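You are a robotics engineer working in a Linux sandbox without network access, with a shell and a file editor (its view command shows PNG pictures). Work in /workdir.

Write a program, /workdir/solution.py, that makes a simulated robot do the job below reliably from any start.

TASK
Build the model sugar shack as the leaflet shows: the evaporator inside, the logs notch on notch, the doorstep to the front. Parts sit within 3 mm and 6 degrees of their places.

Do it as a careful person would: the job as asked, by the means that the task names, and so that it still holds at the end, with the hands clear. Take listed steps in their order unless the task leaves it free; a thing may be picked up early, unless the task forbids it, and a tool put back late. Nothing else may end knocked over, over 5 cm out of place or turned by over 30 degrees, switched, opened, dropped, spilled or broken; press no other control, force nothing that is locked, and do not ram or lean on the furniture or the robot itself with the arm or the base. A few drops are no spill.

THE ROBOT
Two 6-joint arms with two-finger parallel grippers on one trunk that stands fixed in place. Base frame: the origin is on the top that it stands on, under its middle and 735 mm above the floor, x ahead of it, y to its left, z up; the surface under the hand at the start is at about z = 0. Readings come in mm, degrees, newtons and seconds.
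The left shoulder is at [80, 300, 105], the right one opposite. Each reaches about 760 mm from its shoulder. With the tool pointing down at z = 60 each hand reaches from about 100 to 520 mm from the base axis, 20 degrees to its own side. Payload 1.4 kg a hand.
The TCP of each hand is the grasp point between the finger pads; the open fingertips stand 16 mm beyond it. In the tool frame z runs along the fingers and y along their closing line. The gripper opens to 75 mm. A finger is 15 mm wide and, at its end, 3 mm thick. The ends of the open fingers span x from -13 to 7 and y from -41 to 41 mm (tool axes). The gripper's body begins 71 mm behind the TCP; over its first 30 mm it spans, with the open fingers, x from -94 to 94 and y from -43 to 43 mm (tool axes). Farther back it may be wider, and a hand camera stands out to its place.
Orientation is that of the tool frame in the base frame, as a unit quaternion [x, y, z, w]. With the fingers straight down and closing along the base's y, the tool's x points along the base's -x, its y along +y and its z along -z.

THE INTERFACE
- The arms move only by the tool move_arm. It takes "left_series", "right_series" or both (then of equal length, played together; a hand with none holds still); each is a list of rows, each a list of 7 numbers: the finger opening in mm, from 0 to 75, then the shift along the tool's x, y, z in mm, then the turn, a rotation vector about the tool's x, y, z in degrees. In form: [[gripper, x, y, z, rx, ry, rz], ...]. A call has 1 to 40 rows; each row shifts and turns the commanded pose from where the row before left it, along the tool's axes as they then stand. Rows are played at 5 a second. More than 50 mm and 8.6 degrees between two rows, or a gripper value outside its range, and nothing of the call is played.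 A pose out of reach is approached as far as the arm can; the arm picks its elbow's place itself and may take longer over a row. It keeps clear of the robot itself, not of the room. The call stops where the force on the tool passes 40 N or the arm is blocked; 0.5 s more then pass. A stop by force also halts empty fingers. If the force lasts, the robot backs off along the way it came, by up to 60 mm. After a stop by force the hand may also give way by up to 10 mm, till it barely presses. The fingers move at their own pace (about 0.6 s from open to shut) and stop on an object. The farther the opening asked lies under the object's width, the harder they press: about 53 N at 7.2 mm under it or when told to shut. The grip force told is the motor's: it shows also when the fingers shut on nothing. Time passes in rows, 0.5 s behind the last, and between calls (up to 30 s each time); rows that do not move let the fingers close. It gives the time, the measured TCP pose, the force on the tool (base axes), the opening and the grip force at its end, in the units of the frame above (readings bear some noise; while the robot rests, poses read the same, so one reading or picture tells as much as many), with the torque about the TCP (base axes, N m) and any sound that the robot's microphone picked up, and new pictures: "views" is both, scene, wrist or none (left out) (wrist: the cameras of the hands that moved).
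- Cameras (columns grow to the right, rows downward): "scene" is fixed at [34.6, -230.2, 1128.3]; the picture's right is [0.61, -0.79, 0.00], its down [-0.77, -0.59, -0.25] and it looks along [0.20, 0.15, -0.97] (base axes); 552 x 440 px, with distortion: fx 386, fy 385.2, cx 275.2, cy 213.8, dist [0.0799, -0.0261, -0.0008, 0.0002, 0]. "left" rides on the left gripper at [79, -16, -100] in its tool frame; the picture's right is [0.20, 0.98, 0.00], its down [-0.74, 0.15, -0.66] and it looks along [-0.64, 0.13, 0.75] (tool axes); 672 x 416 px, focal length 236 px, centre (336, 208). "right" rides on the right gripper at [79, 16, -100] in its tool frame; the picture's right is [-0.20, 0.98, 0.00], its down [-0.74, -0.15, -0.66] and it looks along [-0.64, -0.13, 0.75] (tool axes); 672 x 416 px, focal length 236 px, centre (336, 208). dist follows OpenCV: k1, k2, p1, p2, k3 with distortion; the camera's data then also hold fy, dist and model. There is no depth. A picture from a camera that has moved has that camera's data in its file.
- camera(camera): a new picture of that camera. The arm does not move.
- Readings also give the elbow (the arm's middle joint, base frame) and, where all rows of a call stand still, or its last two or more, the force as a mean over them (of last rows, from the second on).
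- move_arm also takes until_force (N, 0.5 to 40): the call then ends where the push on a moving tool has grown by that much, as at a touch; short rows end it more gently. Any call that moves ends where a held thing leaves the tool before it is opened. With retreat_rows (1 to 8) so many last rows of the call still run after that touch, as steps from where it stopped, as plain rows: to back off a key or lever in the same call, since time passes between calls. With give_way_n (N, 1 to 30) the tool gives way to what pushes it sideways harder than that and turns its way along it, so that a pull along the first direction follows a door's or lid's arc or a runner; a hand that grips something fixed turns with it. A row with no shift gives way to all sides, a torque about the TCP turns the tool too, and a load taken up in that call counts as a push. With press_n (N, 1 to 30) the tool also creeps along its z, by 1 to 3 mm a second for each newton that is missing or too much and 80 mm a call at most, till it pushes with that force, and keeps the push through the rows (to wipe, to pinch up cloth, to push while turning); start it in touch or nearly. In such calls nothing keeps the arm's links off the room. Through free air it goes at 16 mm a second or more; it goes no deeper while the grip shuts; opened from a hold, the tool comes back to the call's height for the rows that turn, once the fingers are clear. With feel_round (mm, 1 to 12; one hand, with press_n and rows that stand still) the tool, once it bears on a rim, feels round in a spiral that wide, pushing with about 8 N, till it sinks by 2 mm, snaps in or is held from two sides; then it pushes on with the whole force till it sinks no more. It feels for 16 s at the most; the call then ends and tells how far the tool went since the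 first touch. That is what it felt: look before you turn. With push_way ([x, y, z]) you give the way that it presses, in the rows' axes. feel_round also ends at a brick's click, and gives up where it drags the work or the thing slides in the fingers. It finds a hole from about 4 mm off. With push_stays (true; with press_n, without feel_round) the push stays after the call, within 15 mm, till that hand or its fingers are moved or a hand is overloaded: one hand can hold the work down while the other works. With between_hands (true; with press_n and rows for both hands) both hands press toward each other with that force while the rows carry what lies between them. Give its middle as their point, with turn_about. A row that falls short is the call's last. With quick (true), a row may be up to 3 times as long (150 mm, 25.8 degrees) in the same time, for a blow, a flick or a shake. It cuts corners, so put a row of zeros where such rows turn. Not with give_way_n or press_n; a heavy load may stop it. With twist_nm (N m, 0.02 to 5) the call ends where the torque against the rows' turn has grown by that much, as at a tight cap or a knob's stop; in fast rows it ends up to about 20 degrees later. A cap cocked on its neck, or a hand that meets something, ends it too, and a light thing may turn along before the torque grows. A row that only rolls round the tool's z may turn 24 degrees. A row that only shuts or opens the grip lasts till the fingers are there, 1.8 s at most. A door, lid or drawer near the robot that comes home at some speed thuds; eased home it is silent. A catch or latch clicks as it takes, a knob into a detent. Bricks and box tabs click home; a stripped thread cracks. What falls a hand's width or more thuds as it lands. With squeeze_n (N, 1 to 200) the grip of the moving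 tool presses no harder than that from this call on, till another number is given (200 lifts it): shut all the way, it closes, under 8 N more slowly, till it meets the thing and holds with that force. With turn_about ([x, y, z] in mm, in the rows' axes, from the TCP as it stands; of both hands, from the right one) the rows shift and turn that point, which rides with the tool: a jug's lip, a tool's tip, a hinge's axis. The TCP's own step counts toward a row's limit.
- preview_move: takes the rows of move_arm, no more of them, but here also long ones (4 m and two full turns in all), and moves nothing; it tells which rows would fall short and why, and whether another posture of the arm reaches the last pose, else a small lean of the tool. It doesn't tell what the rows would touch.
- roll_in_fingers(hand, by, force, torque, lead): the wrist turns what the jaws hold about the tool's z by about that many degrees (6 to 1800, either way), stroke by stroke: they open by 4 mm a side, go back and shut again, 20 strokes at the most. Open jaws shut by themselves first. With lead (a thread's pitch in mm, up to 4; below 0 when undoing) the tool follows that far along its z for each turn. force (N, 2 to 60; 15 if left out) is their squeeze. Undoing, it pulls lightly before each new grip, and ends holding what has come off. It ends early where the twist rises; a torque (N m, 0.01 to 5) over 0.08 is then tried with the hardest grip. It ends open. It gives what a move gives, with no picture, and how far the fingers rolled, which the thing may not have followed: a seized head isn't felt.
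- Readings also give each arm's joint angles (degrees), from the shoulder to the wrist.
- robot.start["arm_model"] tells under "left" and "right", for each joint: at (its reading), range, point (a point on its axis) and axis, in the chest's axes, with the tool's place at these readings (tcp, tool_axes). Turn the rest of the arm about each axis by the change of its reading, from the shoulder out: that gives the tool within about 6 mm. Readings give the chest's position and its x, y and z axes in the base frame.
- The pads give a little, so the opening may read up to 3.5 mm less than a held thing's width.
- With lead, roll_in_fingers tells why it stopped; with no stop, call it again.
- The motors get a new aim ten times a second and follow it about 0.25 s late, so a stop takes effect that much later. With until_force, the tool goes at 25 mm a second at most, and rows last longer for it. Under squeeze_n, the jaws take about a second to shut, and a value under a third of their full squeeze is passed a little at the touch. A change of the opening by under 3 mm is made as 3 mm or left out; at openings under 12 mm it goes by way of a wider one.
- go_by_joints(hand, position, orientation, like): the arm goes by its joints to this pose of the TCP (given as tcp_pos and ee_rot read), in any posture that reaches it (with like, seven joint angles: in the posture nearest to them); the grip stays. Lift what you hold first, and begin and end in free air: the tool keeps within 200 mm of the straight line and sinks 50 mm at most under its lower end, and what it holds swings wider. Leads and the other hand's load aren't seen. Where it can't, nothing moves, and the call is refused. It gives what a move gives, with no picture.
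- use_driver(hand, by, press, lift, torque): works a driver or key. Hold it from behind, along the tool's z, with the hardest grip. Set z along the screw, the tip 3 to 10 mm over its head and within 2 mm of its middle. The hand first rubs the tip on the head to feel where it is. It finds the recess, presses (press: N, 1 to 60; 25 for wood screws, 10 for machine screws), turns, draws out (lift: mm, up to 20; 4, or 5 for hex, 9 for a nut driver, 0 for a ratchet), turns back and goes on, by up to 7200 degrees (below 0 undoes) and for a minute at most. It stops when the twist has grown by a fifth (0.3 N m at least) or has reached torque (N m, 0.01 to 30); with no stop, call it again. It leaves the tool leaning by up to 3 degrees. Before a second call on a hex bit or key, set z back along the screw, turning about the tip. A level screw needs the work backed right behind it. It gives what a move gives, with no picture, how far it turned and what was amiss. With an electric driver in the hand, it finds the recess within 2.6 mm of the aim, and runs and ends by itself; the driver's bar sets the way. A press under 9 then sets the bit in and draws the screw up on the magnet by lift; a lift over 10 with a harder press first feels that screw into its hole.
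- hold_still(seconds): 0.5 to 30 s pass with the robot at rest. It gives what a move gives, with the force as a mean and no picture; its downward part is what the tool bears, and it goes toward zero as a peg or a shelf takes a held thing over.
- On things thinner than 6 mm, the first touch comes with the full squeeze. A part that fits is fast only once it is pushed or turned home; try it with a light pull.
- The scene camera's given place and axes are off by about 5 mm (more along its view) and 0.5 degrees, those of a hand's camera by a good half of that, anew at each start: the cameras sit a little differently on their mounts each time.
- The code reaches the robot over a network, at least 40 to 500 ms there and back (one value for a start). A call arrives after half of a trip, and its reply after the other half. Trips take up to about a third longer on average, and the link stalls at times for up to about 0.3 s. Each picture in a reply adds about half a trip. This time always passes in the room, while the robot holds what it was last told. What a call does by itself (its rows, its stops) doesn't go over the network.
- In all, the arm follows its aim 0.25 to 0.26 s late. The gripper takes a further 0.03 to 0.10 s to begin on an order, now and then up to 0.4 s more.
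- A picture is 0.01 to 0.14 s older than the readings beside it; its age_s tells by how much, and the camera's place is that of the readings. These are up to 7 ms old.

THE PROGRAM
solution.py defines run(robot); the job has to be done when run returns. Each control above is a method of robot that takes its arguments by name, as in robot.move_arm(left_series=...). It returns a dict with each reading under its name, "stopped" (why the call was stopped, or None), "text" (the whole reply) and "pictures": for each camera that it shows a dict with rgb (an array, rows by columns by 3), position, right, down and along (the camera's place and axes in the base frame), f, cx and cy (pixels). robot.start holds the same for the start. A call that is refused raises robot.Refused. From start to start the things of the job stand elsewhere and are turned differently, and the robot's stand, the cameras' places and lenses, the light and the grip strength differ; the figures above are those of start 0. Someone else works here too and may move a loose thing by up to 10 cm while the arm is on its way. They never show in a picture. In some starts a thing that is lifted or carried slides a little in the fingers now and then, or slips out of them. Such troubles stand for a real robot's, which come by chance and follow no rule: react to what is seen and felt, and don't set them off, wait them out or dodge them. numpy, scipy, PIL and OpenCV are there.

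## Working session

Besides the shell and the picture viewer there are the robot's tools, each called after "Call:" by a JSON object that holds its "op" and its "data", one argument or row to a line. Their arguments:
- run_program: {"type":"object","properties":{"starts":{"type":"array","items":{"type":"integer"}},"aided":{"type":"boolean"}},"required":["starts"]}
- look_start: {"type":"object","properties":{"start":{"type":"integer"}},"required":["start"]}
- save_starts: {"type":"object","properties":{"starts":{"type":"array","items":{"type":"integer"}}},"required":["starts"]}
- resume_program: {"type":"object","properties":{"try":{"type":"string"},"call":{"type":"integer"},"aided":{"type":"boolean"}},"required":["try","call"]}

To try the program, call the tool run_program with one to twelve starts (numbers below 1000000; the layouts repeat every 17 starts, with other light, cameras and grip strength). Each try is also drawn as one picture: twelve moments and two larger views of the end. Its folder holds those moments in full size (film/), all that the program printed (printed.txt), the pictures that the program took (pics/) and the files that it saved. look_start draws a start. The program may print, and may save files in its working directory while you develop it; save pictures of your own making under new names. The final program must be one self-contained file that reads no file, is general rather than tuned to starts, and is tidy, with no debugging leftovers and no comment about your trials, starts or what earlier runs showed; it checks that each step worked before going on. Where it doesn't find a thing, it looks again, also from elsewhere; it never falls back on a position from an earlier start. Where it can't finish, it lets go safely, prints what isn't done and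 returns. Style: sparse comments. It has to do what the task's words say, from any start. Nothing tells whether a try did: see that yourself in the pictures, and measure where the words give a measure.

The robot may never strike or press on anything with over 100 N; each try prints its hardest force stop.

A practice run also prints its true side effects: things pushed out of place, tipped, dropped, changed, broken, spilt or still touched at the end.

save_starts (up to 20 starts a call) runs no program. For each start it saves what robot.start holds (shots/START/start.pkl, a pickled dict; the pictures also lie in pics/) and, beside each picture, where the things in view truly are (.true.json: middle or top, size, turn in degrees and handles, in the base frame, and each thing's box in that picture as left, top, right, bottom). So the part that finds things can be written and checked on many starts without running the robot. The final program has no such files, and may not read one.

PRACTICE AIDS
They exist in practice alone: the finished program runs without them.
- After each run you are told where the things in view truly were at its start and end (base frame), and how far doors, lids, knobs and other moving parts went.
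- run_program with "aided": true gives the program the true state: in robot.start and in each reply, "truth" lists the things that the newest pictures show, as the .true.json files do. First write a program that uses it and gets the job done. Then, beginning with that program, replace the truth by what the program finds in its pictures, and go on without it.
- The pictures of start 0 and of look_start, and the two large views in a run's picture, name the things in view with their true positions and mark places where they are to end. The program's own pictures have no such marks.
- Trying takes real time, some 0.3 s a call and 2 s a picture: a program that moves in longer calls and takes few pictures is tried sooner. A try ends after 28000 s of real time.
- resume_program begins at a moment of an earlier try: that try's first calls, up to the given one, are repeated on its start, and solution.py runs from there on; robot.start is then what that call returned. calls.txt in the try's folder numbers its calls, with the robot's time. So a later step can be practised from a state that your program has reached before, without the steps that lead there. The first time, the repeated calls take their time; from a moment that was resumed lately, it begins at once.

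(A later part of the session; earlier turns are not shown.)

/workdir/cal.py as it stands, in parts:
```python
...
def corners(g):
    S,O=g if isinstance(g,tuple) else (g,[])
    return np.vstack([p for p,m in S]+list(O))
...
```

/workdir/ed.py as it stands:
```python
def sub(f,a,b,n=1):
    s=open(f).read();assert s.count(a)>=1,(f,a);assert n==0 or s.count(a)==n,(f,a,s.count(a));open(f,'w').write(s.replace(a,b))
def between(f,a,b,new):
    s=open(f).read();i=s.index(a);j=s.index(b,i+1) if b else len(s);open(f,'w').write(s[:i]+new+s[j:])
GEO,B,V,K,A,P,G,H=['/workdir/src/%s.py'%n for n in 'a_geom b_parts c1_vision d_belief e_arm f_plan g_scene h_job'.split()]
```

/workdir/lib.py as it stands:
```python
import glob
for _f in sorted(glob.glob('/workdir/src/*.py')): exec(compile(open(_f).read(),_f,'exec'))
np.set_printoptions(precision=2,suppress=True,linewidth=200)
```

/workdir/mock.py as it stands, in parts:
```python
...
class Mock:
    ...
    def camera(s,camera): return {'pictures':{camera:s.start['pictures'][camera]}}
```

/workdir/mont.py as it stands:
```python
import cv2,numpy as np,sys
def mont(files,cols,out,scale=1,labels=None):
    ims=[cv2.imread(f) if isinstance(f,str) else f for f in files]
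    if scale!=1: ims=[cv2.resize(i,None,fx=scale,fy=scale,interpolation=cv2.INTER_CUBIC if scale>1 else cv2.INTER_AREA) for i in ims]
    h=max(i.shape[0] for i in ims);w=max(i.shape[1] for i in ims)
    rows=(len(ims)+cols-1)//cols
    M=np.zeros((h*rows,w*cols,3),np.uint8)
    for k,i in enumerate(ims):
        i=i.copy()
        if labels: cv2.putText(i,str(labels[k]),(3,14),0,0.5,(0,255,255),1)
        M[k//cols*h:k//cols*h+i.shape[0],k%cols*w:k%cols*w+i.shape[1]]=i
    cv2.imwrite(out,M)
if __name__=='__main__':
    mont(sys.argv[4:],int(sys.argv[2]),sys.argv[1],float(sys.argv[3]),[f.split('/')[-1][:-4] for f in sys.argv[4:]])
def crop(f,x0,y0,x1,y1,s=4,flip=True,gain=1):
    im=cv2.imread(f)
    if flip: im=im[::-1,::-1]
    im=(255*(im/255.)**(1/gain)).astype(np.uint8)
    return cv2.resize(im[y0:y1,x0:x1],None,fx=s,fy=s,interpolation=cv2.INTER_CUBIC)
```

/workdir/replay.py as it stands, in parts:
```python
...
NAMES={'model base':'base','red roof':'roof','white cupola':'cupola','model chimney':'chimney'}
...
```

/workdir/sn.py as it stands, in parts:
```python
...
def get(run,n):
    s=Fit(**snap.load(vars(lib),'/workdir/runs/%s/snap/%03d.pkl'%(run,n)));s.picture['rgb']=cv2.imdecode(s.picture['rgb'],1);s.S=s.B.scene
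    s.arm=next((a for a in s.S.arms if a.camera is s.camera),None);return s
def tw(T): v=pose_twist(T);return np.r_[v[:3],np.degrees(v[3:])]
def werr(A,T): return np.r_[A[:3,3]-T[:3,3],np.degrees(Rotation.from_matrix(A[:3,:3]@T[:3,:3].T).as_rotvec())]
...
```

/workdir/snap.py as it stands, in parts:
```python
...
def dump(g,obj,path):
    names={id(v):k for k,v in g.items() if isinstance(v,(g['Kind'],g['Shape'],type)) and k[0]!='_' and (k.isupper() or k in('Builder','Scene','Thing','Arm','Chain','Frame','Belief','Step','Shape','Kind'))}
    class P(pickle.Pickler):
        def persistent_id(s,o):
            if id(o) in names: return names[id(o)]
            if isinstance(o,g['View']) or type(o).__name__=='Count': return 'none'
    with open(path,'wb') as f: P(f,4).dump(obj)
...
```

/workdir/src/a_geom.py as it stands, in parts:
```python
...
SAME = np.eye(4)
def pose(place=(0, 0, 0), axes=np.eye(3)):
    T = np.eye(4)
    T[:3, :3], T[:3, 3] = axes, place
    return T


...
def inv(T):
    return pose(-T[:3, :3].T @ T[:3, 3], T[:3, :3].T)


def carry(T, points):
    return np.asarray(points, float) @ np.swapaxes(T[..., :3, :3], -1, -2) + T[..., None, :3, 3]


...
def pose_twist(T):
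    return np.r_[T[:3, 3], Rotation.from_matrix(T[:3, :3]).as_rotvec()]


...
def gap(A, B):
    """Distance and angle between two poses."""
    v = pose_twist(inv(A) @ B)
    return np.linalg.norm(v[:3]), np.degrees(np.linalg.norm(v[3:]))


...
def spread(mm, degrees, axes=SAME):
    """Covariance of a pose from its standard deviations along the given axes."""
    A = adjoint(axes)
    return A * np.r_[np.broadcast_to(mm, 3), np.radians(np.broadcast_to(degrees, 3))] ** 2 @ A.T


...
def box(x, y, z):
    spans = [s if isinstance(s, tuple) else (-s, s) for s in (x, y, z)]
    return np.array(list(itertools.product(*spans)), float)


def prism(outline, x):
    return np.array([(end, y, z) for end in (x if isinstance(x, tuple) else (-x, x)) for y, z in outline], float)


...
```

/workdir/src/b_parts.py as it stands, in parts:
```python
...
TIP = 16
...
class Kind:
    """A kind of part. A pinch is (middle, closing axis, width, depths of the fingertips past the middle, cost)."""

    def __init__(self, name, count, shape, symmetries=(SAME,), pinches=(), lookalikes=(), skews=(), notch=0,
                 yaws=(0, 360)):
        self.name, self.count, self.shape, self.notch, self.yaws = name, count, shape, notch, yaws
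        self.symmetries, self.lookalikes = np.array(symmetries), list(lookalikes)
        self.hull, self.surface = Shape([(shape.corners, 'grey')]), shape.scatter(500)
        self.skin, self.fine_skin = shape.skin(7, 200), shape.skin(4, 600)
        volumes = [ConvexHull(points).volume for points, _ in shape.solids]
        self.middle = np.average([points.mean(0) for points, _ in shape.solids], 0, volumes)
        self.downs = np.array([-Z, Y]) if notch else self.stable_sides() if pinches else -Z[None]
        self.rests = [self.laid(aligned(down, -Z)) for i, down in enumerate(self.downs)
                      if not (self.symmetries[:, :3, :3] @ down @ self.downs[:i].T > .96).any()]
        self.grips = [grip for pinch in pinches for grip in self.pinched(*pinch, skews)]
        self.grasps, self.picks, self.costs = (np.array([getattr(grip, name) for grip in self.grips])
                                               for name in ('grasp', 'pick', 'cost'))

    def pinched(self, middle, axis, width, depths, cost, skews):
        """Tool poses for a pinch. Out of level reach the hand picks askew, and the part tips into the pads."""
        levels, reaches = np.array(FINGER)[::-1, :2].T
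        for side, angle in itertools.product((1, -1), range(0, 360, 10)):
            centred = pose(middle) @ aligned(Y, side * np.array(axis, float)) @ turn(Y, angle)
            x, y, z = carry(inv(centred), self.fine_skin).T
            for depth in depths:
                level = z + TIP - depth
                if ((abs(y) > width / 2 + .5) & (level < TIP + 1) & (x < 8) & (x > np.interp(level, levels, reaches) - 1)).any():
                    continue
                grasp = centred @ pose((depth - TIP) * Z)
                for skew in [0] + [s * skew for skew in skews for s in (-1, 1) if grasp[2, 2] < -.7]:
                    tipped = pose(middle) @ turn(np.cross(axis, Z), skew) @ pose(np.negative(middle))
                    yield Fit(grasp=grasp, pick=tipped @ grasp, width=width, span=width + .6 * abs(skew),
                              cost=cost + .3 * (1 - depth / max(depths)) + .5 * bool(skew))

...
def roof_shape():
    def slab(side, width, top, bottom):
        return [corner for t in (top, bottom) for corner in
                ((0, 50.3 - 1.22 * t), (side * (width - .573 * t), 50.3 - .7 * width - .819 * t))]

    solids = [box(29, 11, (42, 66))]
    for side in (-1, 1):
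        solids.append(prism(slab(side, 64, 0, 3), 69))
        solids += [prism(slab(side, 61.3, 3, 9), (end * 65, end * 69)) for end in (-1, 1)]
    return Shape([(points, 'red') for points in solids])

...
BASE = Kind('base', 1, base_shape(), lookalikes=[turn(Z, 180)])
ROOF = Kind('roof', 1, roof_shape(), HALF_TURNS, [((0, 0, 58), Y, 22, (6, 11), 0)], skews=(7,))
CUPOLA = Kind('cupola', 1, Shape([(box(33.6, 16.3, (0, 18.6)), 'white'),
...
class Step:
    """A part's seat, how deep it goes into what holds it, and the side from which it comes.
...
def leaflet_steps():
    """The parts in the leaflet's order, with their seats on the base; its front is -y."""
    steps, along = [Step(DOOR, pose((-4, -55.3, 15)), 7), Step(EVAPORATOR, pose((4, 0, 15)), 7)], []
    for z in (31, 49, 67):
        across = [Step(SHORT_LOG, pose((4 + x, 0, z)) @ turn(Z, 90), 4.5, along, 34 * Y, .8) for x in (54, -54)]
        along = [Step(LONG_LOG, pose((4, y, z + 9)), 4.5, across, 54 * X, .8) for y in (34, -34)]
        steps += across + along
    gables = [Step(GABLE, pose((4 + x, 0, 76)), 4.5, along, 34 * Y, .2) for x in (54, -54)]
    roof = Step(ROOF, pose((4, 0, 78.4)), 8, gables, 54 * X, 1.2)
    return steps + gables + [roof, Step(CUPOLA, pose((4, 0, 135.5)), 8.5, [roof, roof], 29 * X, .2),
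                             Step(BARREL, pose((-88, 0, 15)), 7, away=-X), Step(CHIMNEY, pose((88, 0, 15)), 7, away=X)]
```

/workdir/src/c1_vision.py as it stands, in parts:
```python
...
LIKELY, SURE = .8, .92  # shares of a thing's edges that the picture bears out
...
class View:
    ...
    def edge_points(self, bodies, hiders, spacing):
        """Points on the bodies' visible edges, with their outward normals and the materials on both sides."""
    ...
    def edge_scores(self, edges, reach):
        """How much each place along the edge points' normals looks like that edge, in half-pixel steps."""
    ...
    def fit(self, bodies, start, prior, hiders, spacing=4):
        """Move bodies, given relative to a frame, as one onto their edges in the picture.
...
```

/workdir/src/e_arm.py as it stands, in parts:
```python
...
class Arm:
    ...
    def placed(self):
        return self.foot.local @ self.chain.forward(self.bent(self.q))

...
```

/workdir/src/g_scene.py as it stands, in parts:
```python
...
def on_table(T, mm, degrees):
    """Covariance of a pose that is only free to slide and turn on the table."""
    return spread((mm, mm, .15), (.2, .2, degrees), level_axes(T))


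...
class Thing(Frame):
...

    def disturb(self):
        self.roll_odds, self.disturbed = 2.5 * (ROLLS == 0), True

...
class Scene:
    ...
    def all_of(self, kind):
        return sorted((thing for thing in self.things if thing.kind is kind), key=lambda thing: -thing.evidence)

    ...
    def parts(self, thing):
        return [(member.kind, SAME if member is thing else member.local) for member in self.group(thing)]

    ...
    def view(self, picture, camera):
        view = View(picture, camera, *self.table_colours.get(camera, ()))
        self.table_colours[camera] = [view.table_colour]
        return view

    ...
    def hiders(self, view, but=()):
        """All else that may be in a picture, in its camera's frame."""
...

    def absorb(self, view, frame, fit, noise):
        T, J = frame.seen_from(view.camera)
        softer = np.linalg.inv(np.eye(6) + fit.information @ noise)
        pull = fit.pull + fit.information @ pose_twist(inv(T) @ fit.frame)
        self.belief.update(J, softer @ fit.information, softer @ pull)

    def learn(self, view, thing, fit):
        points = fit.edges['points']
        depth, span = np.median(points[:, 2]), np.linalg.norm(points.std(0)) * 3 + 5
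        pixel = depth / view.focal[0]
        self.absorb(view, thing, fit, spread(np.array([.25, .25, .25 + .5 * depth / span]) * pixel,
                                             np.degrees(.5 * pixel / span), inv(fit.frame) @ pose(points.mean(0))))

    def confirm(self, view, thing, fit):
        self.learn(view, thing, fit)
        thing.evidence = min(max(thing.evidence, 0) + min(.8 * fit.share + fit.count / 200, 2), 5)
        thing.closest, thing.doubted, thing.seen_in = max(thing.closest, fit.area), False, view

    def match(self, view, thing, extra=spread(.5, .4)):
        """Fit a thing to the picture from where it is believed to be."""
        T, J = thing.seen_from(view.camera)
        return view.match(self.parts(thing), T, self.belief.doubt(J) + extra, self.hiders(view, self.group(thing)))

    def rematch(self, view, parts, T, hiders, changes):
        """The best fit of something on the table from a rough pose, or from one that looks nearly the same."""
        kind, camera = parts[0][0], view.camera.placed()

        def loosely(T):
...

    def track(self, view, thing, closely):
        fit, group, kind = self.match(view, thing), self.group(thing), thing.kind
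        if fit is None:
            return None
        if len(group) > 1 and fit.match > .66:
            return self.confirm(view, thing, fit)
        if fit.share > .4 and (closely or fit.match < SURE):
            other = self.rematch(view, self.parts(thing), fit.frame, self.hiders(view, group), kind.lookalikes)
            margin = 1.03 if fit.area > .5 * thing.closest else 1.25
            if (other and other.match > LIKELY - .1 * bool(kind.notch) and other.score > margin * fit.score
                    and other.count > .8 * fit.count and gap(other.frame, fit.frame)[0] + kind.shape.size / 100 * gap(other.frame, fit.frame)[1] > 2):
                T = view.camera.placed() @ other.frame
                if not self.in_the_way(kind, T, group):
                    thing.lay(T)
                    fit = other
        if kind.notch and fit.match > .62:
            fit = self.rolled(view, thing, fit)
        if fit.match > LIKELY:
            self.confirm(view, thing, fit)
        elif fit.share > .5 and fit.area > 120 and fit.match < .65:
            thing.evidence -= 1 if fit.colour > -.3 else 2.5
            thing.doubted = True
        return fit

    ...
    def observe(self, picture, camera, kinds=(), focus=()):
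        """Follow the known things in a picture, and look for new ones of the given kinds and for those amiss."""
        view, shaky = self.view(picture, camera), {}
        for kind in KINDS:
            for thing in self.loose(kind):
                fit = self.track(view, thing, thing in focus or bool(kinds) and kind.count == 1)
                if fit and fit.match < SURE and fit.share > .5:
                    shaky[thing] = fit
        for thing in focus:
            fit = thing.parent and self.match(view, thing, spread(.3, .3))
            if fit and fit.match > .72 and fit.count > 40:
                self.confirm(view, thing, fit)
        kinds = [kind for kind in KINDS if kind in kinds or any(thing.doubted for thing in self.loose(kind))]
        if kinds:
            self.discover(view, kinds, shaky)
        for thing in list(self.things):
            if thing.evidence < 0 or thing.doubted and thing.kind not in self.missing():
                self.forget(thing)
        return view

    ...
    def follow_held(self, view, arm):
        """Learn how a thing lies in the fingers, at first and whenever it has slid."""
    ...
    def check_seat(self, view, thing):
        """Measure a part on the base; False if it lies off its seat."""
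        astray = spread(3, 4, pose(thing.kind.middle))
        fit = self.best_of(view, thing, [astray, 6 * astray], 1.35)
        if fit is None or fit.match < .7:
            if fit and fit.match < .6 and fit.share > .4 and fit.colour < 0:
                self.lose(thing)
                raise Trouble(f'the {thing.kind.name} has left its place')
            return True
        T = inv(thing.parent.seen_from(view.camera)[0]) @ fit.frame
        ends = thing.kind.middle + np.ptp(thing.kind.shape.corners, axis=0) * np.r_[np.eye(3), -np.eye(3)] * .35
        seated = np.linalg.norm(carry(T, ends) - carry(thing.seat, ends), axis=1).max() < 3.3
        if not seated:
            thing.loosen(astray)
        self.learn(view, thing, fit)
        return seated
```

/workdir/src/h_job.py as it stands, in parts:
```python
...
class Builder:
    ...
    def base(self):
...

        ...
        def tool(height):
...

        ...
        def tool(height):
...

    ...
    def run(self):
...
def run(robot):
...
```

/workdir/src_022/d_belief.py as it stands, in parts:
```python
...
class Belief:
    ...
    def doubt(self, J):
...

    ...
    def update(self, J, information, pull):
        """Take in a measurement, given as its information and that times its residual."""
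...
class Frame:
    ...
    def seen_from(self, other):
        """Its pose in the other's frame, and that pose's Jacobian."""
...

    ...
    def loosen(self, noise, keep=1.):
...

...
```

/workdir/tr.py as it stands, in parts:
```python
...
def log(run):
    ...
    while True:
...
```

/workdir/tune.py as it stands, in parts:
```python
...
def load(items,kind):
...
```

```bash
cd /workdir && cat > t60.py <<'E'
from sn import *
from tr import log
import sys,pickle
class R:
    Refused=Exception
    def __init__(s,start): s.start=start
def start_of(k):
    return pickle.load(open('shots/%s/start.pkl'%k,'rb'))
if __name__=='__main__':
    import glob;print(sorted(int(d.split('/')[1]) for d in glob.glob('shots/*/start.pkl')))
    L=log('023_start14');st=L[0][2];print(st.keys(),st['pictures']['left'].keys() if 'pictures' in st else None)
E
python3 t60.py; cat dev.py; ls runs/023_start14/pics | head -5; ls shots/14
```

```text
[0, 1, 2, 3, 4, 5, 6, 7, 8, 9, 10, 11, 12, 13, 14, 15, 16]
dict_keys(['stopped', 'text', 'time_s', 'left_tcp_pos', 'left_ee_rot', 'left_force', 'left_wrist_torque', 'left_opening', 'left_grasp_force', 'left_joint angles', 'left_elbow', 'right_tcp_pos', 'right_ee_rot', 'right_force', 'right_wrist_torque', 'right_opening', 'right_grasp_force', 'right_joint angles', 'right_elbow', 'chest position', 'chest axes', 'truth', 'pictures', 'arm_model']) dict_keys(['position', 'right', 'down', 'along', 'f', 'cx', 'cy', 'age_s', 'sum'])
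import os, sys, time, pickle, glob
import numpy as np
from scipy.spatial.transform import Rotation as Rot
from kin import *

class Log:
    def __init__(s,robot):
        s.r=robot; s.start=robot.start; s.Refused=robot.Refused; s.f=open('log.pkl','wb'); s.put('start',{},robot.start)
    def put(s,name,kw,o):
        d=dict(o)
        if 'pictures' in d and d['pictures']:
            d['pictures']={c:{**{k:v for k,v in p.items() if k!='rgb'},'sum':int(p['rgb'].sum())} for c,p in d['pictures'].items()}
        pickle.dump((name,kw,d),s.f); s.f.flush()
    def __getattr__(s,n):
        def f(**kw):
            o=getattr(s.r,n)(**kw); s.put(n,kw,o); return o
        return f

class Arm:
    def __init__(s,robot,side):
        s.r=robot;s.side=side;s.last=robot.start
        s.k=Kin(robot.start['arm_model'][side],np.array(robot.start['chest position']))
        s.p,s.R=s.read();s.g=75;s.q=s.k.at.copy()
    def read(s):
        return np.array(s.last[s.side+'_tcp_pos']),Rot.from_quat(s.last[s.side+'_ee_rot']).as_matrix()
    def ok(s,p,R):
        q,e=s.k.ik(np.array(p,float),R)
        return q if e<.1 and (q>=s.k.rng[:,0]+2).all() and (q<=s.k.rng[:,1]-2).all() and q[2]>30 else None
    def go(s,p,R,views='none',step=30,hold=1,joint=False,quiet=False,**kw):
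        p=np.array(p,float)
        q=s.ok(p,R)
        if q is None:
            print('unreachable',s.side,p,s.k.ik(p,R)); return None
        rv=Rot.from_matrix(s.R.T@R).as_rotvec()
        n=int(max(1,np.ceil(np.linalg.norm(p-s.p)/step),np.ceil(np.degrees(np.linalg.norm(rv))/7)))
        way=[(s.p+(p-s.p)*i/n,s.R@Rot.from_rotvec(rv*i/n).as_matrix()) for i in range(1,n+1)]
        if joint or any(s.ok(*w) is None for w in way[:-1]):
            n=int(n*1.4)+1
            way=[s.k.fk(s.q+(q-s.q)*i/n) for i in range(1,n)]+[(p,R)]
        rows=[]
        for a,A in way:
            rows.append([s.g,*(s.R.T@(a-s.p)),*np.degrees(Rot.from_matrix(s.R.T@A).as_rotvec())]);s.p,s.R=a,A
        rows+=[[s.g,0,0,0,0,0,0]]*hold
        s.q=q
        s.last=s.r.move_arm(**{s.side+'_series':[[float(x) for x in r] for r in rows]},views=views,**kw)
        a,A=s.read()
        if not quiet: print(s.side[0],s.last['time_s'],p.round(1),'err',(a-p).round(1),np.degrees(Rot.from_matrix(A@R.T).as_rotvec()).round(1),'F',s.last[s.side+'_force'],s.last['stopped'],'dq',(np.array(s.last[s.side+'_joint angles'])[[0,1,3,4,5,6]]-q).round(1))
        return s.last
    def look(s,at,dist,az,el,off=15,roll=0,views='wrist'):
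        "camera at dist from the point; az: heading of view; el: view angle from the vertical; off: angle from tool z"
        d=np.array([np.sin(np.radians(el))*np.cos(np.radians(az)),np.sin(np.radians(el))*np.sin(np.radians(az)),-np.cos(np.radians(el))])
        R=down(az,el-off)@Rot.from_euler('z',roll,degrees=True).as_matrix()
        p=np.array(at)-dist*d-R@np.array([79,-16 if s.side=='left' else 16,-100])
        return p,R

def hand_pts(side,g=75):
    P=[]
    for sg in (-1,1):
        for z in np.linspace(16,-71,9):
            t=(16-z)/87
            for x in (-8-15*t,7+15*t):
                for y in (g/2,g/2+3+30*t): P.append([x,sg*y,z])
    for x in (-30,0,30):
        for y in np.linspace(-70,70,7):
            for z in (-71,-100): P.append([x,y,z])
    for z in (-130,-160,-190,-220):
        for a in range(8): P.append([40*np.cos(a*np.pi/4),40*np.sin(a*np.pi/4),z])
    c=np.array([79,-16 if side=='left' else 16,-100])
    for d in np.array(np.meshgrid([-1,1],[-1,1],[-1,1])).reshape(3,-1).T: P.append(c+15*d)
    return np.array(P,float)
def clear(A,p,R,obs):
    W=hand_pts(A.side,A.g)@R.T+p
    m=W[:,2].min()
    for x,y,r,h in obs:
        d=np.maximum(np.hypot(W[:,0]-x,W[:,1]-y)-r,W[:,2]-h); m=min(m,d.min())
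    return m
def high(A,p,R,z=235):
    az=np.degrees(np.arctan2(p[1]-A.k.pt[0][1],p[0]-60));r=np.clip(np.hypot(p[1]-A.k.pt[0][1],p[0]-60),280,480)
    return np.array([60+r*np.cos(np.radians(az)),A.k.pt[0][1]+r*np.sin(np.radians(az)),z]),down(az,45)
def path_clear(A,a,b,obs):
    rv=Rot.from_matrix(a[1].T@b[1]).as_rotvec()
    W=[(a[0]+(b[0]-a[0])*t,a[1]@Rot.from_rotvec(rv*t).as_matrix()) for t in np.linspace(0,1,12)]
    if any(A.ok(*w) is None for w in W): return -1
    return min(clear(A,*w,obs) for w in W)
000_left.json
000_left.png
000_right.json
000_right.png
000_scene.json
pics
start.pkl
things.pkl
```

```bash
cd /workdir && cat > t60.py <<'E'
from sn import *
from tr import log
import sys,pickle
class R:
    Refused=Exception
    def __init__(s,start): s.start=start
def start_of(k):
    return pickle.load(open('shots/%s/start.pkl'%k,'rb'))
def begin(k,verbose=True):
    st=start_of(k);B=Builder(R(st));S=B.scene
    for a in B.arms: a.travel=lambda *x:None
    fits=[]
    absorb=S.absorb
    def spy(view,frame,fit,noise):
        T,J=frame.seen_from(view.camera);P=S.belief.doubt(J)
        softer=np.linalg.inv(np.eye(6)+fit.information@noise);I=softer@fit.information;pull=softer@(fit.pull+fit.information@pose_twist(inv(T)@fit.frame))
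        r=np.linalg.solve(I+1e-9*np.eye(6),pull);chi=pull@np.linalg.solve(np.eye(6)+P@I,r)
        absorb(view,frame,fit,noise);a=next((a for a in S.arms if a.camera is view.camera),None)
        if verbose: print('  ',a and a.side,getattr(frame,'kind',Fit(name='tool')).name,'m%.2f n%d'%(fit.match,fit.count),'share %.2f'%getattr(fit,'share',0),'chi %.1f'%chi,frame.placed()[:3,3].round(),a and a.flaws[:6])
        fits.append((view,fit,chi))
    S.absorb=spy;B.begin();return B,fits
if __name__=='__main__':
    B,F=begin(14);V=[]
    for v in {f[0] for f in F}:
        im=cv2.resize(v.rgb[:,:,::-1].astype(np.uint8),None,fx=1.5,fy=1.5)
        for w,f,c in F:
            if w is v:
                for p,m in zip(f.edges['pixels'],f.matched): cv2.circle(im,tuple(np.int32(((p+.5)*1.5-.5)*16)),14,(255,255,0) if m else (255,0,255),-1,cv2.LINE_AA,4)
        if v.camera is B.arms[0].camera and len([f for f in F if f[0] is v])>1: cv2.imwrite('view/a.png',im[::-1,::-1])
E
python3 t60.py
```

```text
   left tool m0.99 n168 share 0.00 chi 2.6 [395. 295. 118.] [-0. -0.  0.  0.  0.  0.]
   right tool m0.99 n159 share 0.00 chi 0.6 [ 397. -296.  122.] [-0. -0. -0. -0. -0.  0.]
   left short log m0.99 n194 share 0.86 chi 0.5 [359. 305.   9.] [-0.   -0.37 -0.25  0.07 -0.4  -0.02]
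   left short log m1.00 n167 share 1.00 chi 1.0 [465. 159.   9.] [-0.02 -0.45 -0.35 -0.53 -1.17 -0.08]
   left short log m0.98 n133 share 1.00 chi 1.0 [506. 260.   9.] [-0.02 -0.49 -0.39 -0.71 -0.9  -0.11]
   left long log m0.91 n167 share 0.42 chi 581.5 [461.  91.   9.] [ 0.28 -0.62 -0.54 -3.4   8.09 -3.41]
   left long log m0.86 n152 share 0.24 chi 295.9 [391.  93.   9.] [ 1.17 -0.6  -0.49 -4.63  9.83 -7.68]
   right base m0.98 n336 share 0.45 chi 1.1 [ 369. -165.   -0.] [ 0.   -0.17  0.03  1.6  -0.39 -0.1 ]
   right evaporator m0.98 n216 share 1.00 chi 3.5 [ 302. -454.    0.] [-0.02 -0.22 -0.01  1.64 -0.6  -0.5 ]
   right cupola m0.97 n189 share 1.00 chi 0.2 [ 458. -571.    0.] [-0.05 -0.21 -0.01  1.66 -0.59 -0.34]
   right roof m0.97 n176 share 0.95 chi 2.7 [ 412. -347.    0.] [-0.06 -0.17  0.01  1.61 -0.49 -0.41]
   right gable m0.98 n152 share 0.99 chi 0.9 [ 456. -478.   -0.] [-0.07 -0.17 -0.01  1.6  -0.49 -0.31]
   right barrel m1.00 n26 share 0.78 chi 0.1 [ 578. -606.   -0.] [-0.09 -0.17 -0.01  1.6  -0.49 -0.21]
```

View /workdir/view/a.png

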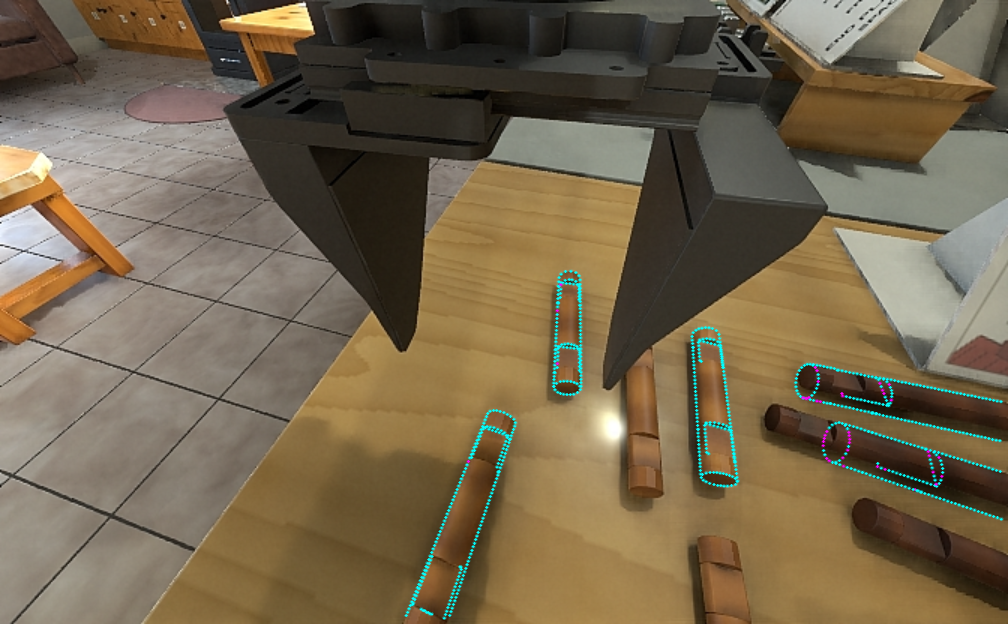

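```bash
cd /workdir && cat > t61.py <<'E'
from sn import *
import sys,glob,pickle
def job(run):
    R=[]
    for f in sorted(glob.glob('runs/%s/snap/*.pkl'%run))[1::3]:
        n=int(f[-7:-4]);s=get(run,n);S=s.S;absorb=S.absorb;old=list(S.things)
        def spy(view,frame,fit,noise):
            T,J=frame.seen_from(view.camera);P=S.belief.doubt(J)
            softer=np.linalg.inv(np.eye(6)+fit.information@noise);I=softer@fit.information;pull=softer@(fit.pull+fit.information@pose_twist(inv(T)@fit.frame))
            r=np.linalg.solve(I+1e-9*np.eye(6),pull);chi=pull@np.linalg.solve(np.eye(6)+P@I,r)
            c=s.camera.placed();absorb(view,frame,fit,noise)
            R.append((run[4:],n,frame.kind.name,'new' if frame not in old else 'loose' if frame.parent is None else 'held' if frame is s.arm.held else 'seated',chi,fit.match,fit.count,fit.share,gap(c,s.camera.placed())))
        S.absorb=spy;v=S.observe(s.picture,s.camera,s.kinds,s.focus)
        if s.arm and s.arm.held: S.follow_held(v,s.arm)
    return R
if __name__=='__main__':
    from multiprocessing import Pool
    R=sum(Pool(2).map(job,['023_start%d'%k for k in (0,3,4,5,6,8,10,11,12,15,16)],1),[]);pickle.dump(R,open('chi.pkl','wb'))
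    import collections
    G=collections.defaultdict(list)
    for r in R: G[(r[3],r[2] if r[2] in('base','leaflet') else 'log' if 'log' in r[2] else 'other')].append(r[4])
    for k in sorted(G): print(k,len(G[k]),np.percentile(G[k],[50,90,99,100]).round(1))
    for r in sorted(R,key=lambda r:-r[4])[:30]: print(*r[:4],np.r_[r[4:8],r[8]])
E
time python3 t61.py
```

```text
('held', 'log') 59 [ 4.  12.8 17.4 19.4]
('held', 'other') 43 [ 3.5 13.8 44.  54.3]
('loose', 'base') 432 [ 4.4 12.3 30.8 38.1]
('loose', 'leaflet') 319 [ 2.5  9.2 20.  37.6]
('loose', 'log') 1118 [ 2.5  7.4 15.3 56.3]
('loose', 'other') 766 [  2.    9.4  29.5 124. ]
('new', 'leaflet') 1 [4. 4. 4. 4.]
('new', 'log') 16 [0.8 2.7 4.  4.2]
('new', 'other') 27 [0.7 2.5 4.3 4.4]
('seated', 'log') 323 [ 1.7  4.4 10.8 17.1]
('seated', 'other') 31 [0.8 1.9 2.8 2.9]
start5 122 roof loose [124.05   0.97 218.29   0.9    5.75   0.59]
start11 65 long log loose [ 56.27   0.97 214.12   0.97   2.48   0.37]
start5 113 gable held [ 54.33   0.73 244.3    1.     0.36   0.04]
start12 110 roof loose [45.87  0.96 95.    0.01  1.09  0.11]
start16 50 roof loose [ 45.87   0.89 208.35   1.     1.01   0.25]
start5 101 roof loose [ 45.03   0.98 184.02   0.41   0.46   0.04]
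start5 41 roof loose [ 43.92   0.91 178.79   0.92   0.45   0.15]
start11 140 base loose [ 38.06   0.86 397.42   0.04   1.84   0.2 ]
start3 68 leaflet loose [37.61  1.   15.73  0.03  0.67  0.29]
start11 146 base loose [ 35.02   0.93 263.33   0.09   1.3    0.18]
start15 185 base loose [ 33.44   0.83 262.23   0.21   1.64   0.06]
start16 26 roof loose [ 32.85   0.95 189.03   1.     0.48   0.11]
start8 101 roof loose [ 32.53   1.   201.37   1.     0.62   0.15]
start15 182 base loose [ 32.34   0.87 264.78   0.19   2.13   0.13]
start15 173 base loose [ 31.51   0.88 532.82   0.92   3.23   0.42]
start11 125 leaflet loose [ 31.14   0.9  131.71   0.4    0.7    0.19]
start6 26 roof loose [ 30.55   0.91 176.91   1.     0.25   0.05]
start5 101 leaflet loose [29.88  0.91 21.73  0.07  0.61  0.07]
start8 17 evaporator held [ 29.75   0.92 180.09   0.97   1.12   0.08]
start15 191 base loose [ 29.27   0.87 254.17   0.2    2.24   0.13]
start4 26 roof loose [ 28.95   0.96 152.05   0.89   0.58   0.06]
start6 44 roof loose [ 27.87   0.98 176.42   0.29   0.51   0.08]
start15 194 base loose [ 26.1    0.83 265.04   0.15   1.69   0.07]
start12 137 base loose [ 25.93   0.89 301.93   0.08   2.8    0.64]
start16 14 roof loose [ 25.92   0.91 161.08   0.91   1.16   0.28]
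start4 32 roof loose [ 25.2    0.91 146.29   0.4    0.89   0.17]
start0 125 base loose [ 25.     0.85 665.45   0.64   1.39   0.3 ]
start10 167 base loose [ 24.95   0.89 488.67   0.18   1.97   0.23]
start16 74 roof loose [ 24.91   0.92 217.32   1.     0.41   0.13]
start6 113 roof loose [ 24.8    0.96 178.84   0.78   2.16   0.15]
real	2m51.208s
user	5m16.292s
sys	0m0.898s
```

```bash
cd /workdir && cat > t62.py <<'E'
from sn import *
import sys,glob,pickle
R=pickle.load(open('chi.pkl','rb'))
for name in ('roof','gable','cupola','base'):
  out=[]
  for r in [r for r in R if r[2]==name and r[3]=='loose' and r[7]>.85 and r[6]>170 and (name!='base' or r[1]<25)][:24]:
    s=get('023_'+r[0],r[1]);S=s.S;view=S.view(s.picture,s.camera)
    for t in S.things:
        if t.parent is None and t.kind.name!=name:
            f=S.match(view,t)
            if f and f.match>.8: S.learn(view,t,f)
    for t in S.things:
        if t.kind.name==name and t.parent is None:
            f=S.match(view,t,spread(1.5,1))
            if f and f.share>.85 and f.count>170:
                T=s.camera.placed()@f.frame;E=inv(t.placed())@T;eye=inv(T)@s.camera.placed()
                out.append(np.r_[tw(E),eye[:3,3],f.match])
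                if name=='roof': print(r[:2],out[-1])
  out=np.array(out);print(name,len(out),out.mean(0),out.std(0))
E
python3 t62.py
```

```text
('start0', 20) [  0.16   1.04   1.52  -0.29  -0.21   0.14  16.9  188.63 359.24   0.99]
('start0', 32) [  -0.46    0.23   -0.35    0.1     0.1     0.12  193.34 -186.24  126.15    0.96]
('start0', 35) [  -0.72    0.29   -0.37    0.19    0.23    0.15  191.23 -185.33  146.23    0.97]
('start0', 56) [   1.16   -1.19    1.11    0.6    -0.33   -0.24  152.34 -121.55  186.64    0.93]
('start0', 59) [  -0.16    0.14    0.1     0.4     0.2     0.04  151.98 -123.81  179.16    0.97]
('start0', 80) [   0.17    0.31   -0.05    0.5     0.12   -0.03  150.21 -121.29  183.98    0.96]
('start0', 83) [  -0.02    0.28    0.87    0.57    0.3    -0.05  152.2  -121.02  176.68    0.94]
('start0', 104) [   1.5    -1.27    1.39    0.49   -0.39   -0.2   175.58 -118.61  196.18    0.94]
('start0', 107) [   1.26   -1.1     1.31    0.46   -0.36   -0.16  175.09 -117.95  199.47    0.91]
('start3', 5) [  0.85  -0.33   0.52  -0.19   0.23   0.17 228.27  62.86 365.99   0.97]
('start4', 8) [   0.1    -1.05    0.81   -0.15    0.17    0.78   16.51 -175.19  380.87    0.98]
('start4', 23) [  0.06   0.34  -0.41  -0.08   0.17   0.14  94.89 -59.62 381.02   0.98]
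('start5', 14) [  -1.07    0.02    0.69   -0.13   -0.13    0.15 -465.45  -39.94  347.63    0.97]
('start5', 23) [  -0.67    0.45   -0.48   -0.6     0.39    0.57  108.59 -272.67  165.27    0.9 ]
('start5', 26) [  -0.37    0.33   -0.22   -0.25    0.21    0.44  108.59 -274.19  174.7     0.91]
('start5', 41) [  -2.39   -3.44    1.33    0.69    0.2     0.58 -185.46 -208.24  188.11    0.94]
('start5', 122) [  2.11   4.03   1.39  -0.67   0.6    0.35 105.44 -24.91 158.22   0.97]
('start6', 2) [   0.79    0.15    0.47    0.02    0.19    0.13  193.79 -166.48  328.71    0.87]
('start6', 5) [  0.18   1.15  -0.61  -0.19  -0.15  -0.32 -35.61 -17.22 352.87   0.99]
('start6', 17) [  -0.19    0.93    0.34    0.58    0.13    0.18   84.93 -108.38  164.44    0.99]
('start6', 26) [  -3.27   -2.11    0.98   -0.32    0.35    0.45 -203.09 -142.01  136.59    0.93]
('start6', 74) [  -1.02   -0.85    0.23   -0.18    0.64    0.26 -131.42 -125.38  165.52    0.92]
('start6', 98) [  -1.02   -1.05    1.28   -0.1     0.43    0.37 -131.72 -147.92  183.48    0.93]
('start8', 8) [  -1.99   -1.35    1.03    0.32    0.49    0.15 -349.9  -235.98  341.25    0.97]
roof 24 [  -0.21   -0.17    0.54    0.07    0.15    0.17   33.22 -118.43  232.85    0.95] [  1.21   1.37   0.69   0.39   0.28   0.27 181.74 100.4   90.01   0.03]
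gable 13 [  0.52  -0.02  -0.32  -0.12  -0.02   0.18 -50.64   0.33 206.28   0.93] [  0.95   0.67   0.76   0.31   0.57   1.07  95.49 112.78  85.63   0.05]
cupola 24 [   0.09    0.42   -0.61   -0.17   -0.02   -0.01   16.58 -108.05  190.47    0.91] [  0.59   0.76   0.51   0.76   0.26   0.22 124.91 163.77  59.6    0.07]
base 24 [ -0.21   0.05   0.22  -0.     0.03   0.01  -9.86 -41.35 357.44   0.98] [  0.71   0.48   0.72   0.18   0.19   0.14 175.16 230.7   42.58   0.02]
```

```bash
cd /workdir && cat > t63.py <<'E'
from sn import *
import sys,glob,pickle
def roof(p):
    L,W,H,k,t1,t2,W2,bx,by,bz=p;c=1/np.hypot(1,k)
    def slab(side,width,top,bottom):
        return [corner for t in (top,bottom) for corner in ((0,H-t/c),(side*(width-k*c*t),H-k*width-c*t))]
    solids=[box(bx,by,(42,bz))]
    for side in (-1,1):
        solids.append(prism(slab(side,W,0,t1),L));solids+=[prism(slab(side,W2,t1,t2),(end*65,end*L)) for end in (-1,1)]
    return np.vstack(solids)
P0=np.array([69,64,50.3,.7,3,9,61.3,29,11,66.]);NAMES='L W H k t1 t2 W2 bx by bz'.split()
def gather(run):
    out=[]
    for f in sorted(glob.glob('runs/%s/snap/*.pkl'%run))[::2]:
        s=get(run,int(f[-7:-4]));S=s.S
        t=next(iter(S.all_of(ROOF)),None)
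        if t is None or s.arm is None: continue
        T,J=t.seen_from(s.camera)
        if np.linalg.norm(T[:3,3])>330 or T[2,3]<60: continue
        view=S.view(s.picture,s.camera);fit=S.match(view,t,spread(1.5,1))
        if not fit or fit.count<150 or fit.match<.85: continue
        if t.parent is None: t.loosen(on_table(t.placed(),10,10))
        for o in S.things:
            if o.parent is None and o is not t and t.parent is None:
                g=S.match(view,o)
                if g and g.match>.8: S.learn(view,o,g)
        T,J=t.seen_from(s.camera)
        e=view.edge_points([(ROOF.shape,fit.frame)],S.hiders(view,[t]),3);sc,con=view.edge_scores(e,3);steps=np.arange(-3,3.1,.5)
        peak=(con[:,1:-1]>=con[:,:-2])&(con[:,1:-1]>=con[:,2:]);k=1+(sc[:,1:-1]*peak*np.exp(-.5*(steps[1:-1]/1.8)**2)).argmax(1);rows=np.arange(len(k))
        a,b,c=(con[rows,k+i] for i in (-1,0,1));off=steps[k]+np.clip(.25*(c-a)/np.maximum(2*b-a-c,1e-6),-.25,.25);q=sc[rows,k]*peak[rows,k-1]*e['weight']
        p,n=e['points'],e['normals']*view.focal;pull=np.c_[n,-(n*p[:,:2]).sum(1)/p[:,2]]/p[:,2:]@fit.frame[:3,:3];loc=carry(inv(fit.frame),p)
        out.append(dict(run=run,n=f,loc=loc,pull=pull,off=off,q=q,outer=e['outer'],moved=pose_twist(inv(T)@fit.frame),P=S.belief.doubt(J)+(0 if t.parent is None else spread(9,9)),table=t.parent is None))
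    return out
if __name__=='__main__':
    from multiprocessing import Pool
    D=sum(Pool(2).map(gather,['023_start%d'%k for k in (0,3,4,5,6,8,10,11,12,15,16)],1),[]);pickle.dump(D,open('roof.pkl','wb'));print(len(D),sum(d['table'] for d in D))
E
cat > t64.py <<'E'
from t63 import *
D=pickle.load(open('roof.pkl','rb'));sh=ROOF.shape;print(abs(roof(P0)-sh.corners).max())
dC=np.array([(roof(P0+.01*e)-roof(P0))/.01 for e in np.eye(len(P0))]);A,Bb=sh.corners[sh.edges[:,0]],sh.corners[sh.edges[:,1]]
for d in D:
    t=(((d['loc'][:,None]-A)*(Bb-A)).sum(2)/((Bb-A)**2).sum(1)).clip(0,1);dist=np.linalg.norm(A+t[...,None]*(Bb-A)-d['loc'][:,None],axis=2);k=dist.argmin(1);t=t[np.arange(len(k)),k][:,None]
    d['edge']=k;dp=dC[:,sh.edges[k,0]]*(1-t)+dC[:,sh.edges[k,1]]*t
    d['S']=np.c_[(dp*d['pull']).sum(2).T,d['outer']<0];d['J']=np.c_[d['pull'],np.cross(d['loc'],d['pull'])];d['x']=np.zeros(6)
for free in (np.r_[np.zeros(10),1],np.r_[np.ones(10),0],np.ones(11)):
  p=np.zeros(11)
  for it in range(6):
    H=np.diag(1/(free*np.r_[1,1,1,.02,1,1,1,1,1,1,1]+1e-6)**2);g=-H@p;cost=0
    for d in D:
        K=np.linalg.inv(d['P'])
        for _ in range(2):
            r=d['off']-d['S']@p-d['J']@d['x'];w=d['q']*np.clip(1-(r/2)**2,0,1)**2*.5
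            Hx=d['J'].T*w@d['J']+K;gx=d['J'].T*w@r-K@(d['moved']+d['x']);d['x']=d['x']+np.linalg.solve(Hx,gx)
        r=d['off']-d['S']@p-d['J']@d['x'];d['r']=r;C=d['S'].T*w@d['J'];H+=d['S'].T*w@d['S']-C@np.linalg.solve(Hx,C.T);g+=d['S'].T*w@r
        cost+=np.array([w@r**2/w.sum(),(d['moved']+d['x'])@K@(d['moved']+d['x'])])
    p+=np.linalg.solve(H,g)
  print(dict(zip(NAMES+['px'],(np.r_[P0,0]+p).round(3))),cost/len(D),np.sqrt(np.diag(np.linalg.inv(H))))
E
time python3 t63.py && python3 t64.py
```

```text
180 90
0.005900054160328239
{'L': np.float64(69.0), 'W': np.float64(64.0), 'H': np.float64(50.3), 'k': np.float64(0.7), 't1': np.float64(3.0), 't2': np.float64(9.0), 'W2': np.float64(61.3), 'bx': np.float64(29.0), 'by': np.float64(11.0), 'bz': np.float64(66.0), 'px': np.float64(0.255)} [0.16 1.  ] [0.   0.   0.   0.   0.   0.   0.   0.   0.   0.   0.02]
{'L': np.float64(69.017), 'W': np.float64(64.659), 'H': np.float64(50.585), 'k': np.float64(0.698), 't1': np.float64(3.092), 't2': np.float64(9.126), 'W2': np.float64(60.545), 'bx': np.float64(28.817), 'by': np.float64(10.831), 'bz': np.float64(66.063), 'px': np.float64(-0.0)} [0.11 0.82] [0.11 0.1  0.18 0.   0.07 0.02 0.15 0.06 0.02 0.16 0.  ]
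{'L': np.float64(69.105), 'W': np.float64(64.764), 'H': np.float64(50.593), 'k': np.float64(0.697), 't1': np.float64(3.166), 't2': np.float64(9.163), 'W2': np.float64(60.64), 'bx': np.float64(28.864), 'by': np.float64(10.849), 'bz': np.float64(66.069), 'px': np.float64(-0.101)} [0.11 0.82] [0.11 0.11 0.18 0.   0.07 0.03 0.16 0.06 0.02 0.16 0.03]
real	0m32.696s
user	0m55.414s
sys	0m0.897s
```

```bash
cd /workdir && cp -r src src_023 && python3 - <<'E'
from ed import *
sub(B,'''        return [corner for t in (top, bottom) for corner in
                ((0, 50.3 - 1.22 * t), (side * (width - .573 * t), 50.3 - .7 * width - .819 * t))]

    solids = [box(29, 11, (42, 66))]
    for side in (-1, 1):
        solids.append(prism(slab(side, 64, 0, 3), 69))
        solids += [prism(slab(side, 61.3, 3, 9), (end * 65, end * 69)) for end in (-1, 1)]
''','''        return [corner for t in (top, bottom) for corner in
                ((0, 50.6 - 1.22 * t), (side * (width - .573 * t), 50.6 - .7 * width - .819 * t))]

    solids = [box(28.8, 10.85, (42, 66))]
    for side in (-1, 1):
        solids.append(prism(slab(side, 64.7, 0, 3.1), 69))
        solids += [prism(slab(side, 61.6, 3.1, 9.1), (end * 65, end * 69)) for end in (-1, 1)]
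''')
sub(B,'''    """A kind of part. A pinch is (middle, closing axis, width, depths of the fingertips past the middle, cost)."""

    def __init__(self, name, count, shape, symmetries=(SAME,), pinches=(), lookalikes=(), skews=(), notch=0,
                 yaws=(0, 360)):
''','''    """A kind of part. A pinch is (middle, closing axis, width, depths of the fingertips past the middle, cost).

    A bulky part is best held on the camera's side, where it hides the least."""

    def __init__(self, name, count, shape, symmetries=(SAME,), pinches=(), lookalikes=(), skews=(), notch=0,
                 yaws=(0, 360), bulky=False):
''')
sub(B,'''                                               for name in ('grasp', 'pick', 'cost'))
''','''                                               for name in ('grasp', 'pick', 'cost'))
        self.costs += bulky * (.6 - self.grasps[:, 0, 0] * self.grasps[:, 0, 3] / 30).clip(0)
''')
sub(B,"[((0, 0, 58), Y, 22, (6, 11), 0)], skews=(7,))","[((x, 0, 58), Y, 22, (6, 11), 0) for x in (-18, 0, 18)],\n            skews=(7,), bulky=True)")
sub(B,"roof = Step(ROOF, pose((4, 0, 78.4)), 8, gables, 54 * X, 1.2)","roof = Step(ROOF, pose((4, 0, 78.7)), 8.5, gables, 54 * X, 1.2)")
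between(G,"    def absorb(self","    def match(self",'''    def absorb(self, view, frame, fit, noise):
        """Take a fit in as a measurement; False if it is too far from what is believed."""
        T, J = frame.seen_from(view.camera)
        softer = np.linalg.inv(np.eye(6) + fit.information @ noise)
        pull = softer @ (fit.pull + fit.information @ pose_twist(inv(T) @ fit.frame))
        information = softer @ fit.information + 1e-9 * np.eye(6)
        surprise = pull @ np.linalg.solve(information + information @ self.belief.doubt(J) @ information, pull)
        if surprise < 70:
            self.belief.update(J, information, pull)
        return surprise < 70

    def learn(self, view, thing, fit):
        points = fit.edges['points']
        depth, span = np.median(points[:, 2]), np.linalg.norm(points.std(0)) * 3 + 5
        pixel = depth / view.focal[0] * (6 if thing.evidence < 1 and (fit.match < SURE or fit.share < .5) else 1)
        noise = spread(np.array([.25, .25, .25 + .5 * depth / span]) * pixel, np.degrees(.5 * pixel / span),
                       inv(fit.frame) @ pose(points.mean(0)))
        if self.absorb(view, thing, fit, noise):
            return True
        thing.loosen(on_table(thing.placed(), 3, 3))
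        return self.absorb(view, thing, fit, noise)

    def confirm(self, view, thing, fit):
        if self.learn(view, thing, fit):
            thing.credit(view, fit)

''')
sub(G,'''    def disturb(self):
''','''    def credit(self, view, fit):
        self.evidence = min(max(self.evidence, 0) + min(.8 * fit.share + fit.count / 200, 2), 5)
        self.closest, self.doubted, self.seen_in = max(self.closest, fit.area), False, view

    def disturb(self):
''')
sub(G,'''    def track(self, view, thing, closely):
''','''    def measure_house(self, view, base, whole):
        """Measure the base and each part on it by itself, starting from the fit of the whole."""
        group = self.group(base)
        bodies, hiders = [(kind.shape, whole.frame @ T) for kind, T in self.parts(base)], self.hiders(view, group)
        for i, thing in enumerate(group):
            prior = self.belief.doubt(thing.seen_from(base)[1]) + spread(.5, .3)
            fit = view.match([(thing.kind, SAME)], bodies[i][1], prior, bodies[:i] + bodies[i + 1:] + hiders)
            if fit and fit.match > .72 and fit.count > 30:
                self.confirm(view, thing, fit)
        base.credit(view, whole)

    def track(self, view, thing, closely):
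''')
sub(G,'''            return self.confirm(view, thing, fit)
        if fit.share > .4''','''            return self.measure_house(view, thing, fit)
        if fit.share > .4''')
sub(G,'''        for thing in focus:
            fit = thing.parent and self.match(view, thing, spread(.3, .3))
            if fit and fit.match > .72 and fit.count > 40:
                self.confirm(view, thing, fit)
''','')
sub(G,'''        if not seated:
            thing.loosen(astray)
        self.learn(view, thing, fit)
        return seated''','''        if not seated:
            thing.loosen(astray)
            self.learn(view, thing, fit)
        return seated''')
E
cat > t65.py <<'E'
from sn import *
import time
from t57 import true_offsets
for run,ns in (('023_start4',(118,125,131,135,138,139,140,164,170)),('023_start15',(112,119,120,160,170))):
  TB=[]
  for n in ns:
    s=get(run,n);S=s.S;learn=S.learn;L=[]
    def spy(view,thing,fit):
        r=learn(view,thing,fit);L.append('%s%.2f/%d%s'%(next((str(i)+':' for i,st in enumerate(s.B.steps) if st.thing is thing),thing.kind.name[:3]),fit.match,fit.count,'' if r else 'X'));return r
    S.learn=spy;t=time.process_time();c=s.arm.tool.placed();S.observe(s.picture,s.camera,s.kinds,s.focus)
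    print(run,n,'%.2fs'%(time.process_time()-t),werr(s.arm.tool.placed(),c),*L)
E
python3 t65.py
```

```text
Traceback (most recent call last):
  File "/workdir/t65.py", line 1, in <module>
    from sn import *
  File "/workdir/sn.py", line 2, in <module>
    import lib,snap
  File "/workdir/lib.py", line 2, in <module>
    for _f in sorted(glob.glob('/workdir/src/*.py')): exec(compile(open(_f).read(),_f,'exec'))
                                                      ~~~~^^^^^^^^^^^^^^^^^^^^^^^^^^^^^^^^^^^^
  File "/workdir/src/b_parts.py", line 124, in <module>
    LEAFLET = Kind('leaflet', 1, Shape([(prism([(0, 0), (4, 0), (148, 262), (144, 264)], 212), 'white')]),
  File "/workdir/src/b_parts.py", line 31, in __init__
    self.costs += bulky * (.6 - self.grasps[:, 0, 0] * self.grasps[:, 0, 3] / 30).clip(0)
                                ~~~~~~~~~~~^^^^^^^^^
IndexError: too many indices for array: array is 1-dimensional, but 3 were indexed
```

```bash
cd /workdir && python3 - <<'E'
from ed import *
sub(B,'''        self.costs += bulky * (.6 - self.grasps[:, 0, 0] * self.grasps[:, 0, 3] / 30).clip(0)
''','')
sub(B,"        self.name, self.count, self.shape, self.notch, self.yaws = name, count, shape, notch, yaws\n","        self.name, self.count, self.shape, self.notch, self.yaws, self.bulky = name, count, shape, notch, yaws, bulky\n")
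sub(B,'''                grasp = centred @ pose((depth - TIP) * Z)
''','''                grasp = centred @ pose((depth - TIP) * Z)
                drawbacks = .3 * (1 - depth / max(depths)) + self.bulky * (.6 - middle[0] * np.sign(grasp[0, 0]) / 30)
''')
sub(B,"cost=cost + .3 * (1 - depth / max(depths)) + .5 * bool(skew))","cost=cost + drawbacks + .5 * bool(skew))")
E
python3 t65.py
```

```text
023_start4 118 0.23s [ 0.55 -0.49 -0.44 -0.12 -0.04 -0.13] lon0.93/181X
023_start4 125 0.15s [-0.03  0.87 -0.38 -0.09  0.02  0.11] cup0.96/212X gab0.89/120X chi0.95/163X
023_start4 131 0.35s [-0.04 -0.04 -0.12 -0.02 -0.04  0.03] roo0.97/111X
023_start4 135 1.01s [-0.04  0.1   0.21  0.03 -0.03 -0.  ] bas0.96/158X 8:0.84/50X 12:0.87/98X 13:0.93/87X 10:0.82/57X 14:0.97/150X 9:0.96/52X 0:0.95/145X 15:0.78/244X
023_start4 138 0.64s [ 0.57 -0.44 -0.32 -0.01  0.11 -0.2 ] lea0.83/63X 15:0.90/62X
023_start4 139 0.69s [-0.59  0.28  1.28  0.   -0.33 -0.01] lea0.84/62X 13:0.95/54X 15:0.79/61X
023_start4 140 0.69s [ 0.16  0.22  0.92 -0.02 -0.15  0.2 ] lea0.90/61X
023_start4 164 0.53s [-0.48 -0.26  0.05 -0.11  0.06  0.01] 16:0.96/208X
023_start4 170 0.34s [ 0.1  -0.33  0.61  0.04  0.05 -0.1 ] lea1.00/117X 16:1.00/93X 17:0.98/169X bar0.96/22X
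023_start15 112 0.74s [ 0.4  -0.15  0.57 -0.05  0.01 -0.01] lea1.00/77X bas0.85/114X 13:0.92/117X 1:0.90/67X 14:0.97/137X 15:0.82/259X 12:0.90/127X 9:0.81/57X 8:0.94/52X roo0.93/160X
023_start15 119 0.48s [ 0.19 -0.04  0.75  0.14 -0.21 -0.09] lea0.96/47X 14:0.96/69X cup0.92/63X bar0.97/32X chi0.96/46X
023_start15 120 0.55s [-0.26 -0.04  0.92  0.07 -0.02 -0.03] lea0.94/46X 14:0.87/46X cup0.95/63X bar0.97/33X chi0.91/44X
023_start15 160 0.37s [-0.76 -0.3   0.26  0.12  0.22 -0.01] 16:0.91/132X bar1.00/33X chi0.83/63X
023_start15 170 0.02s [0. 0. 0. 0. 0. 0.]
```

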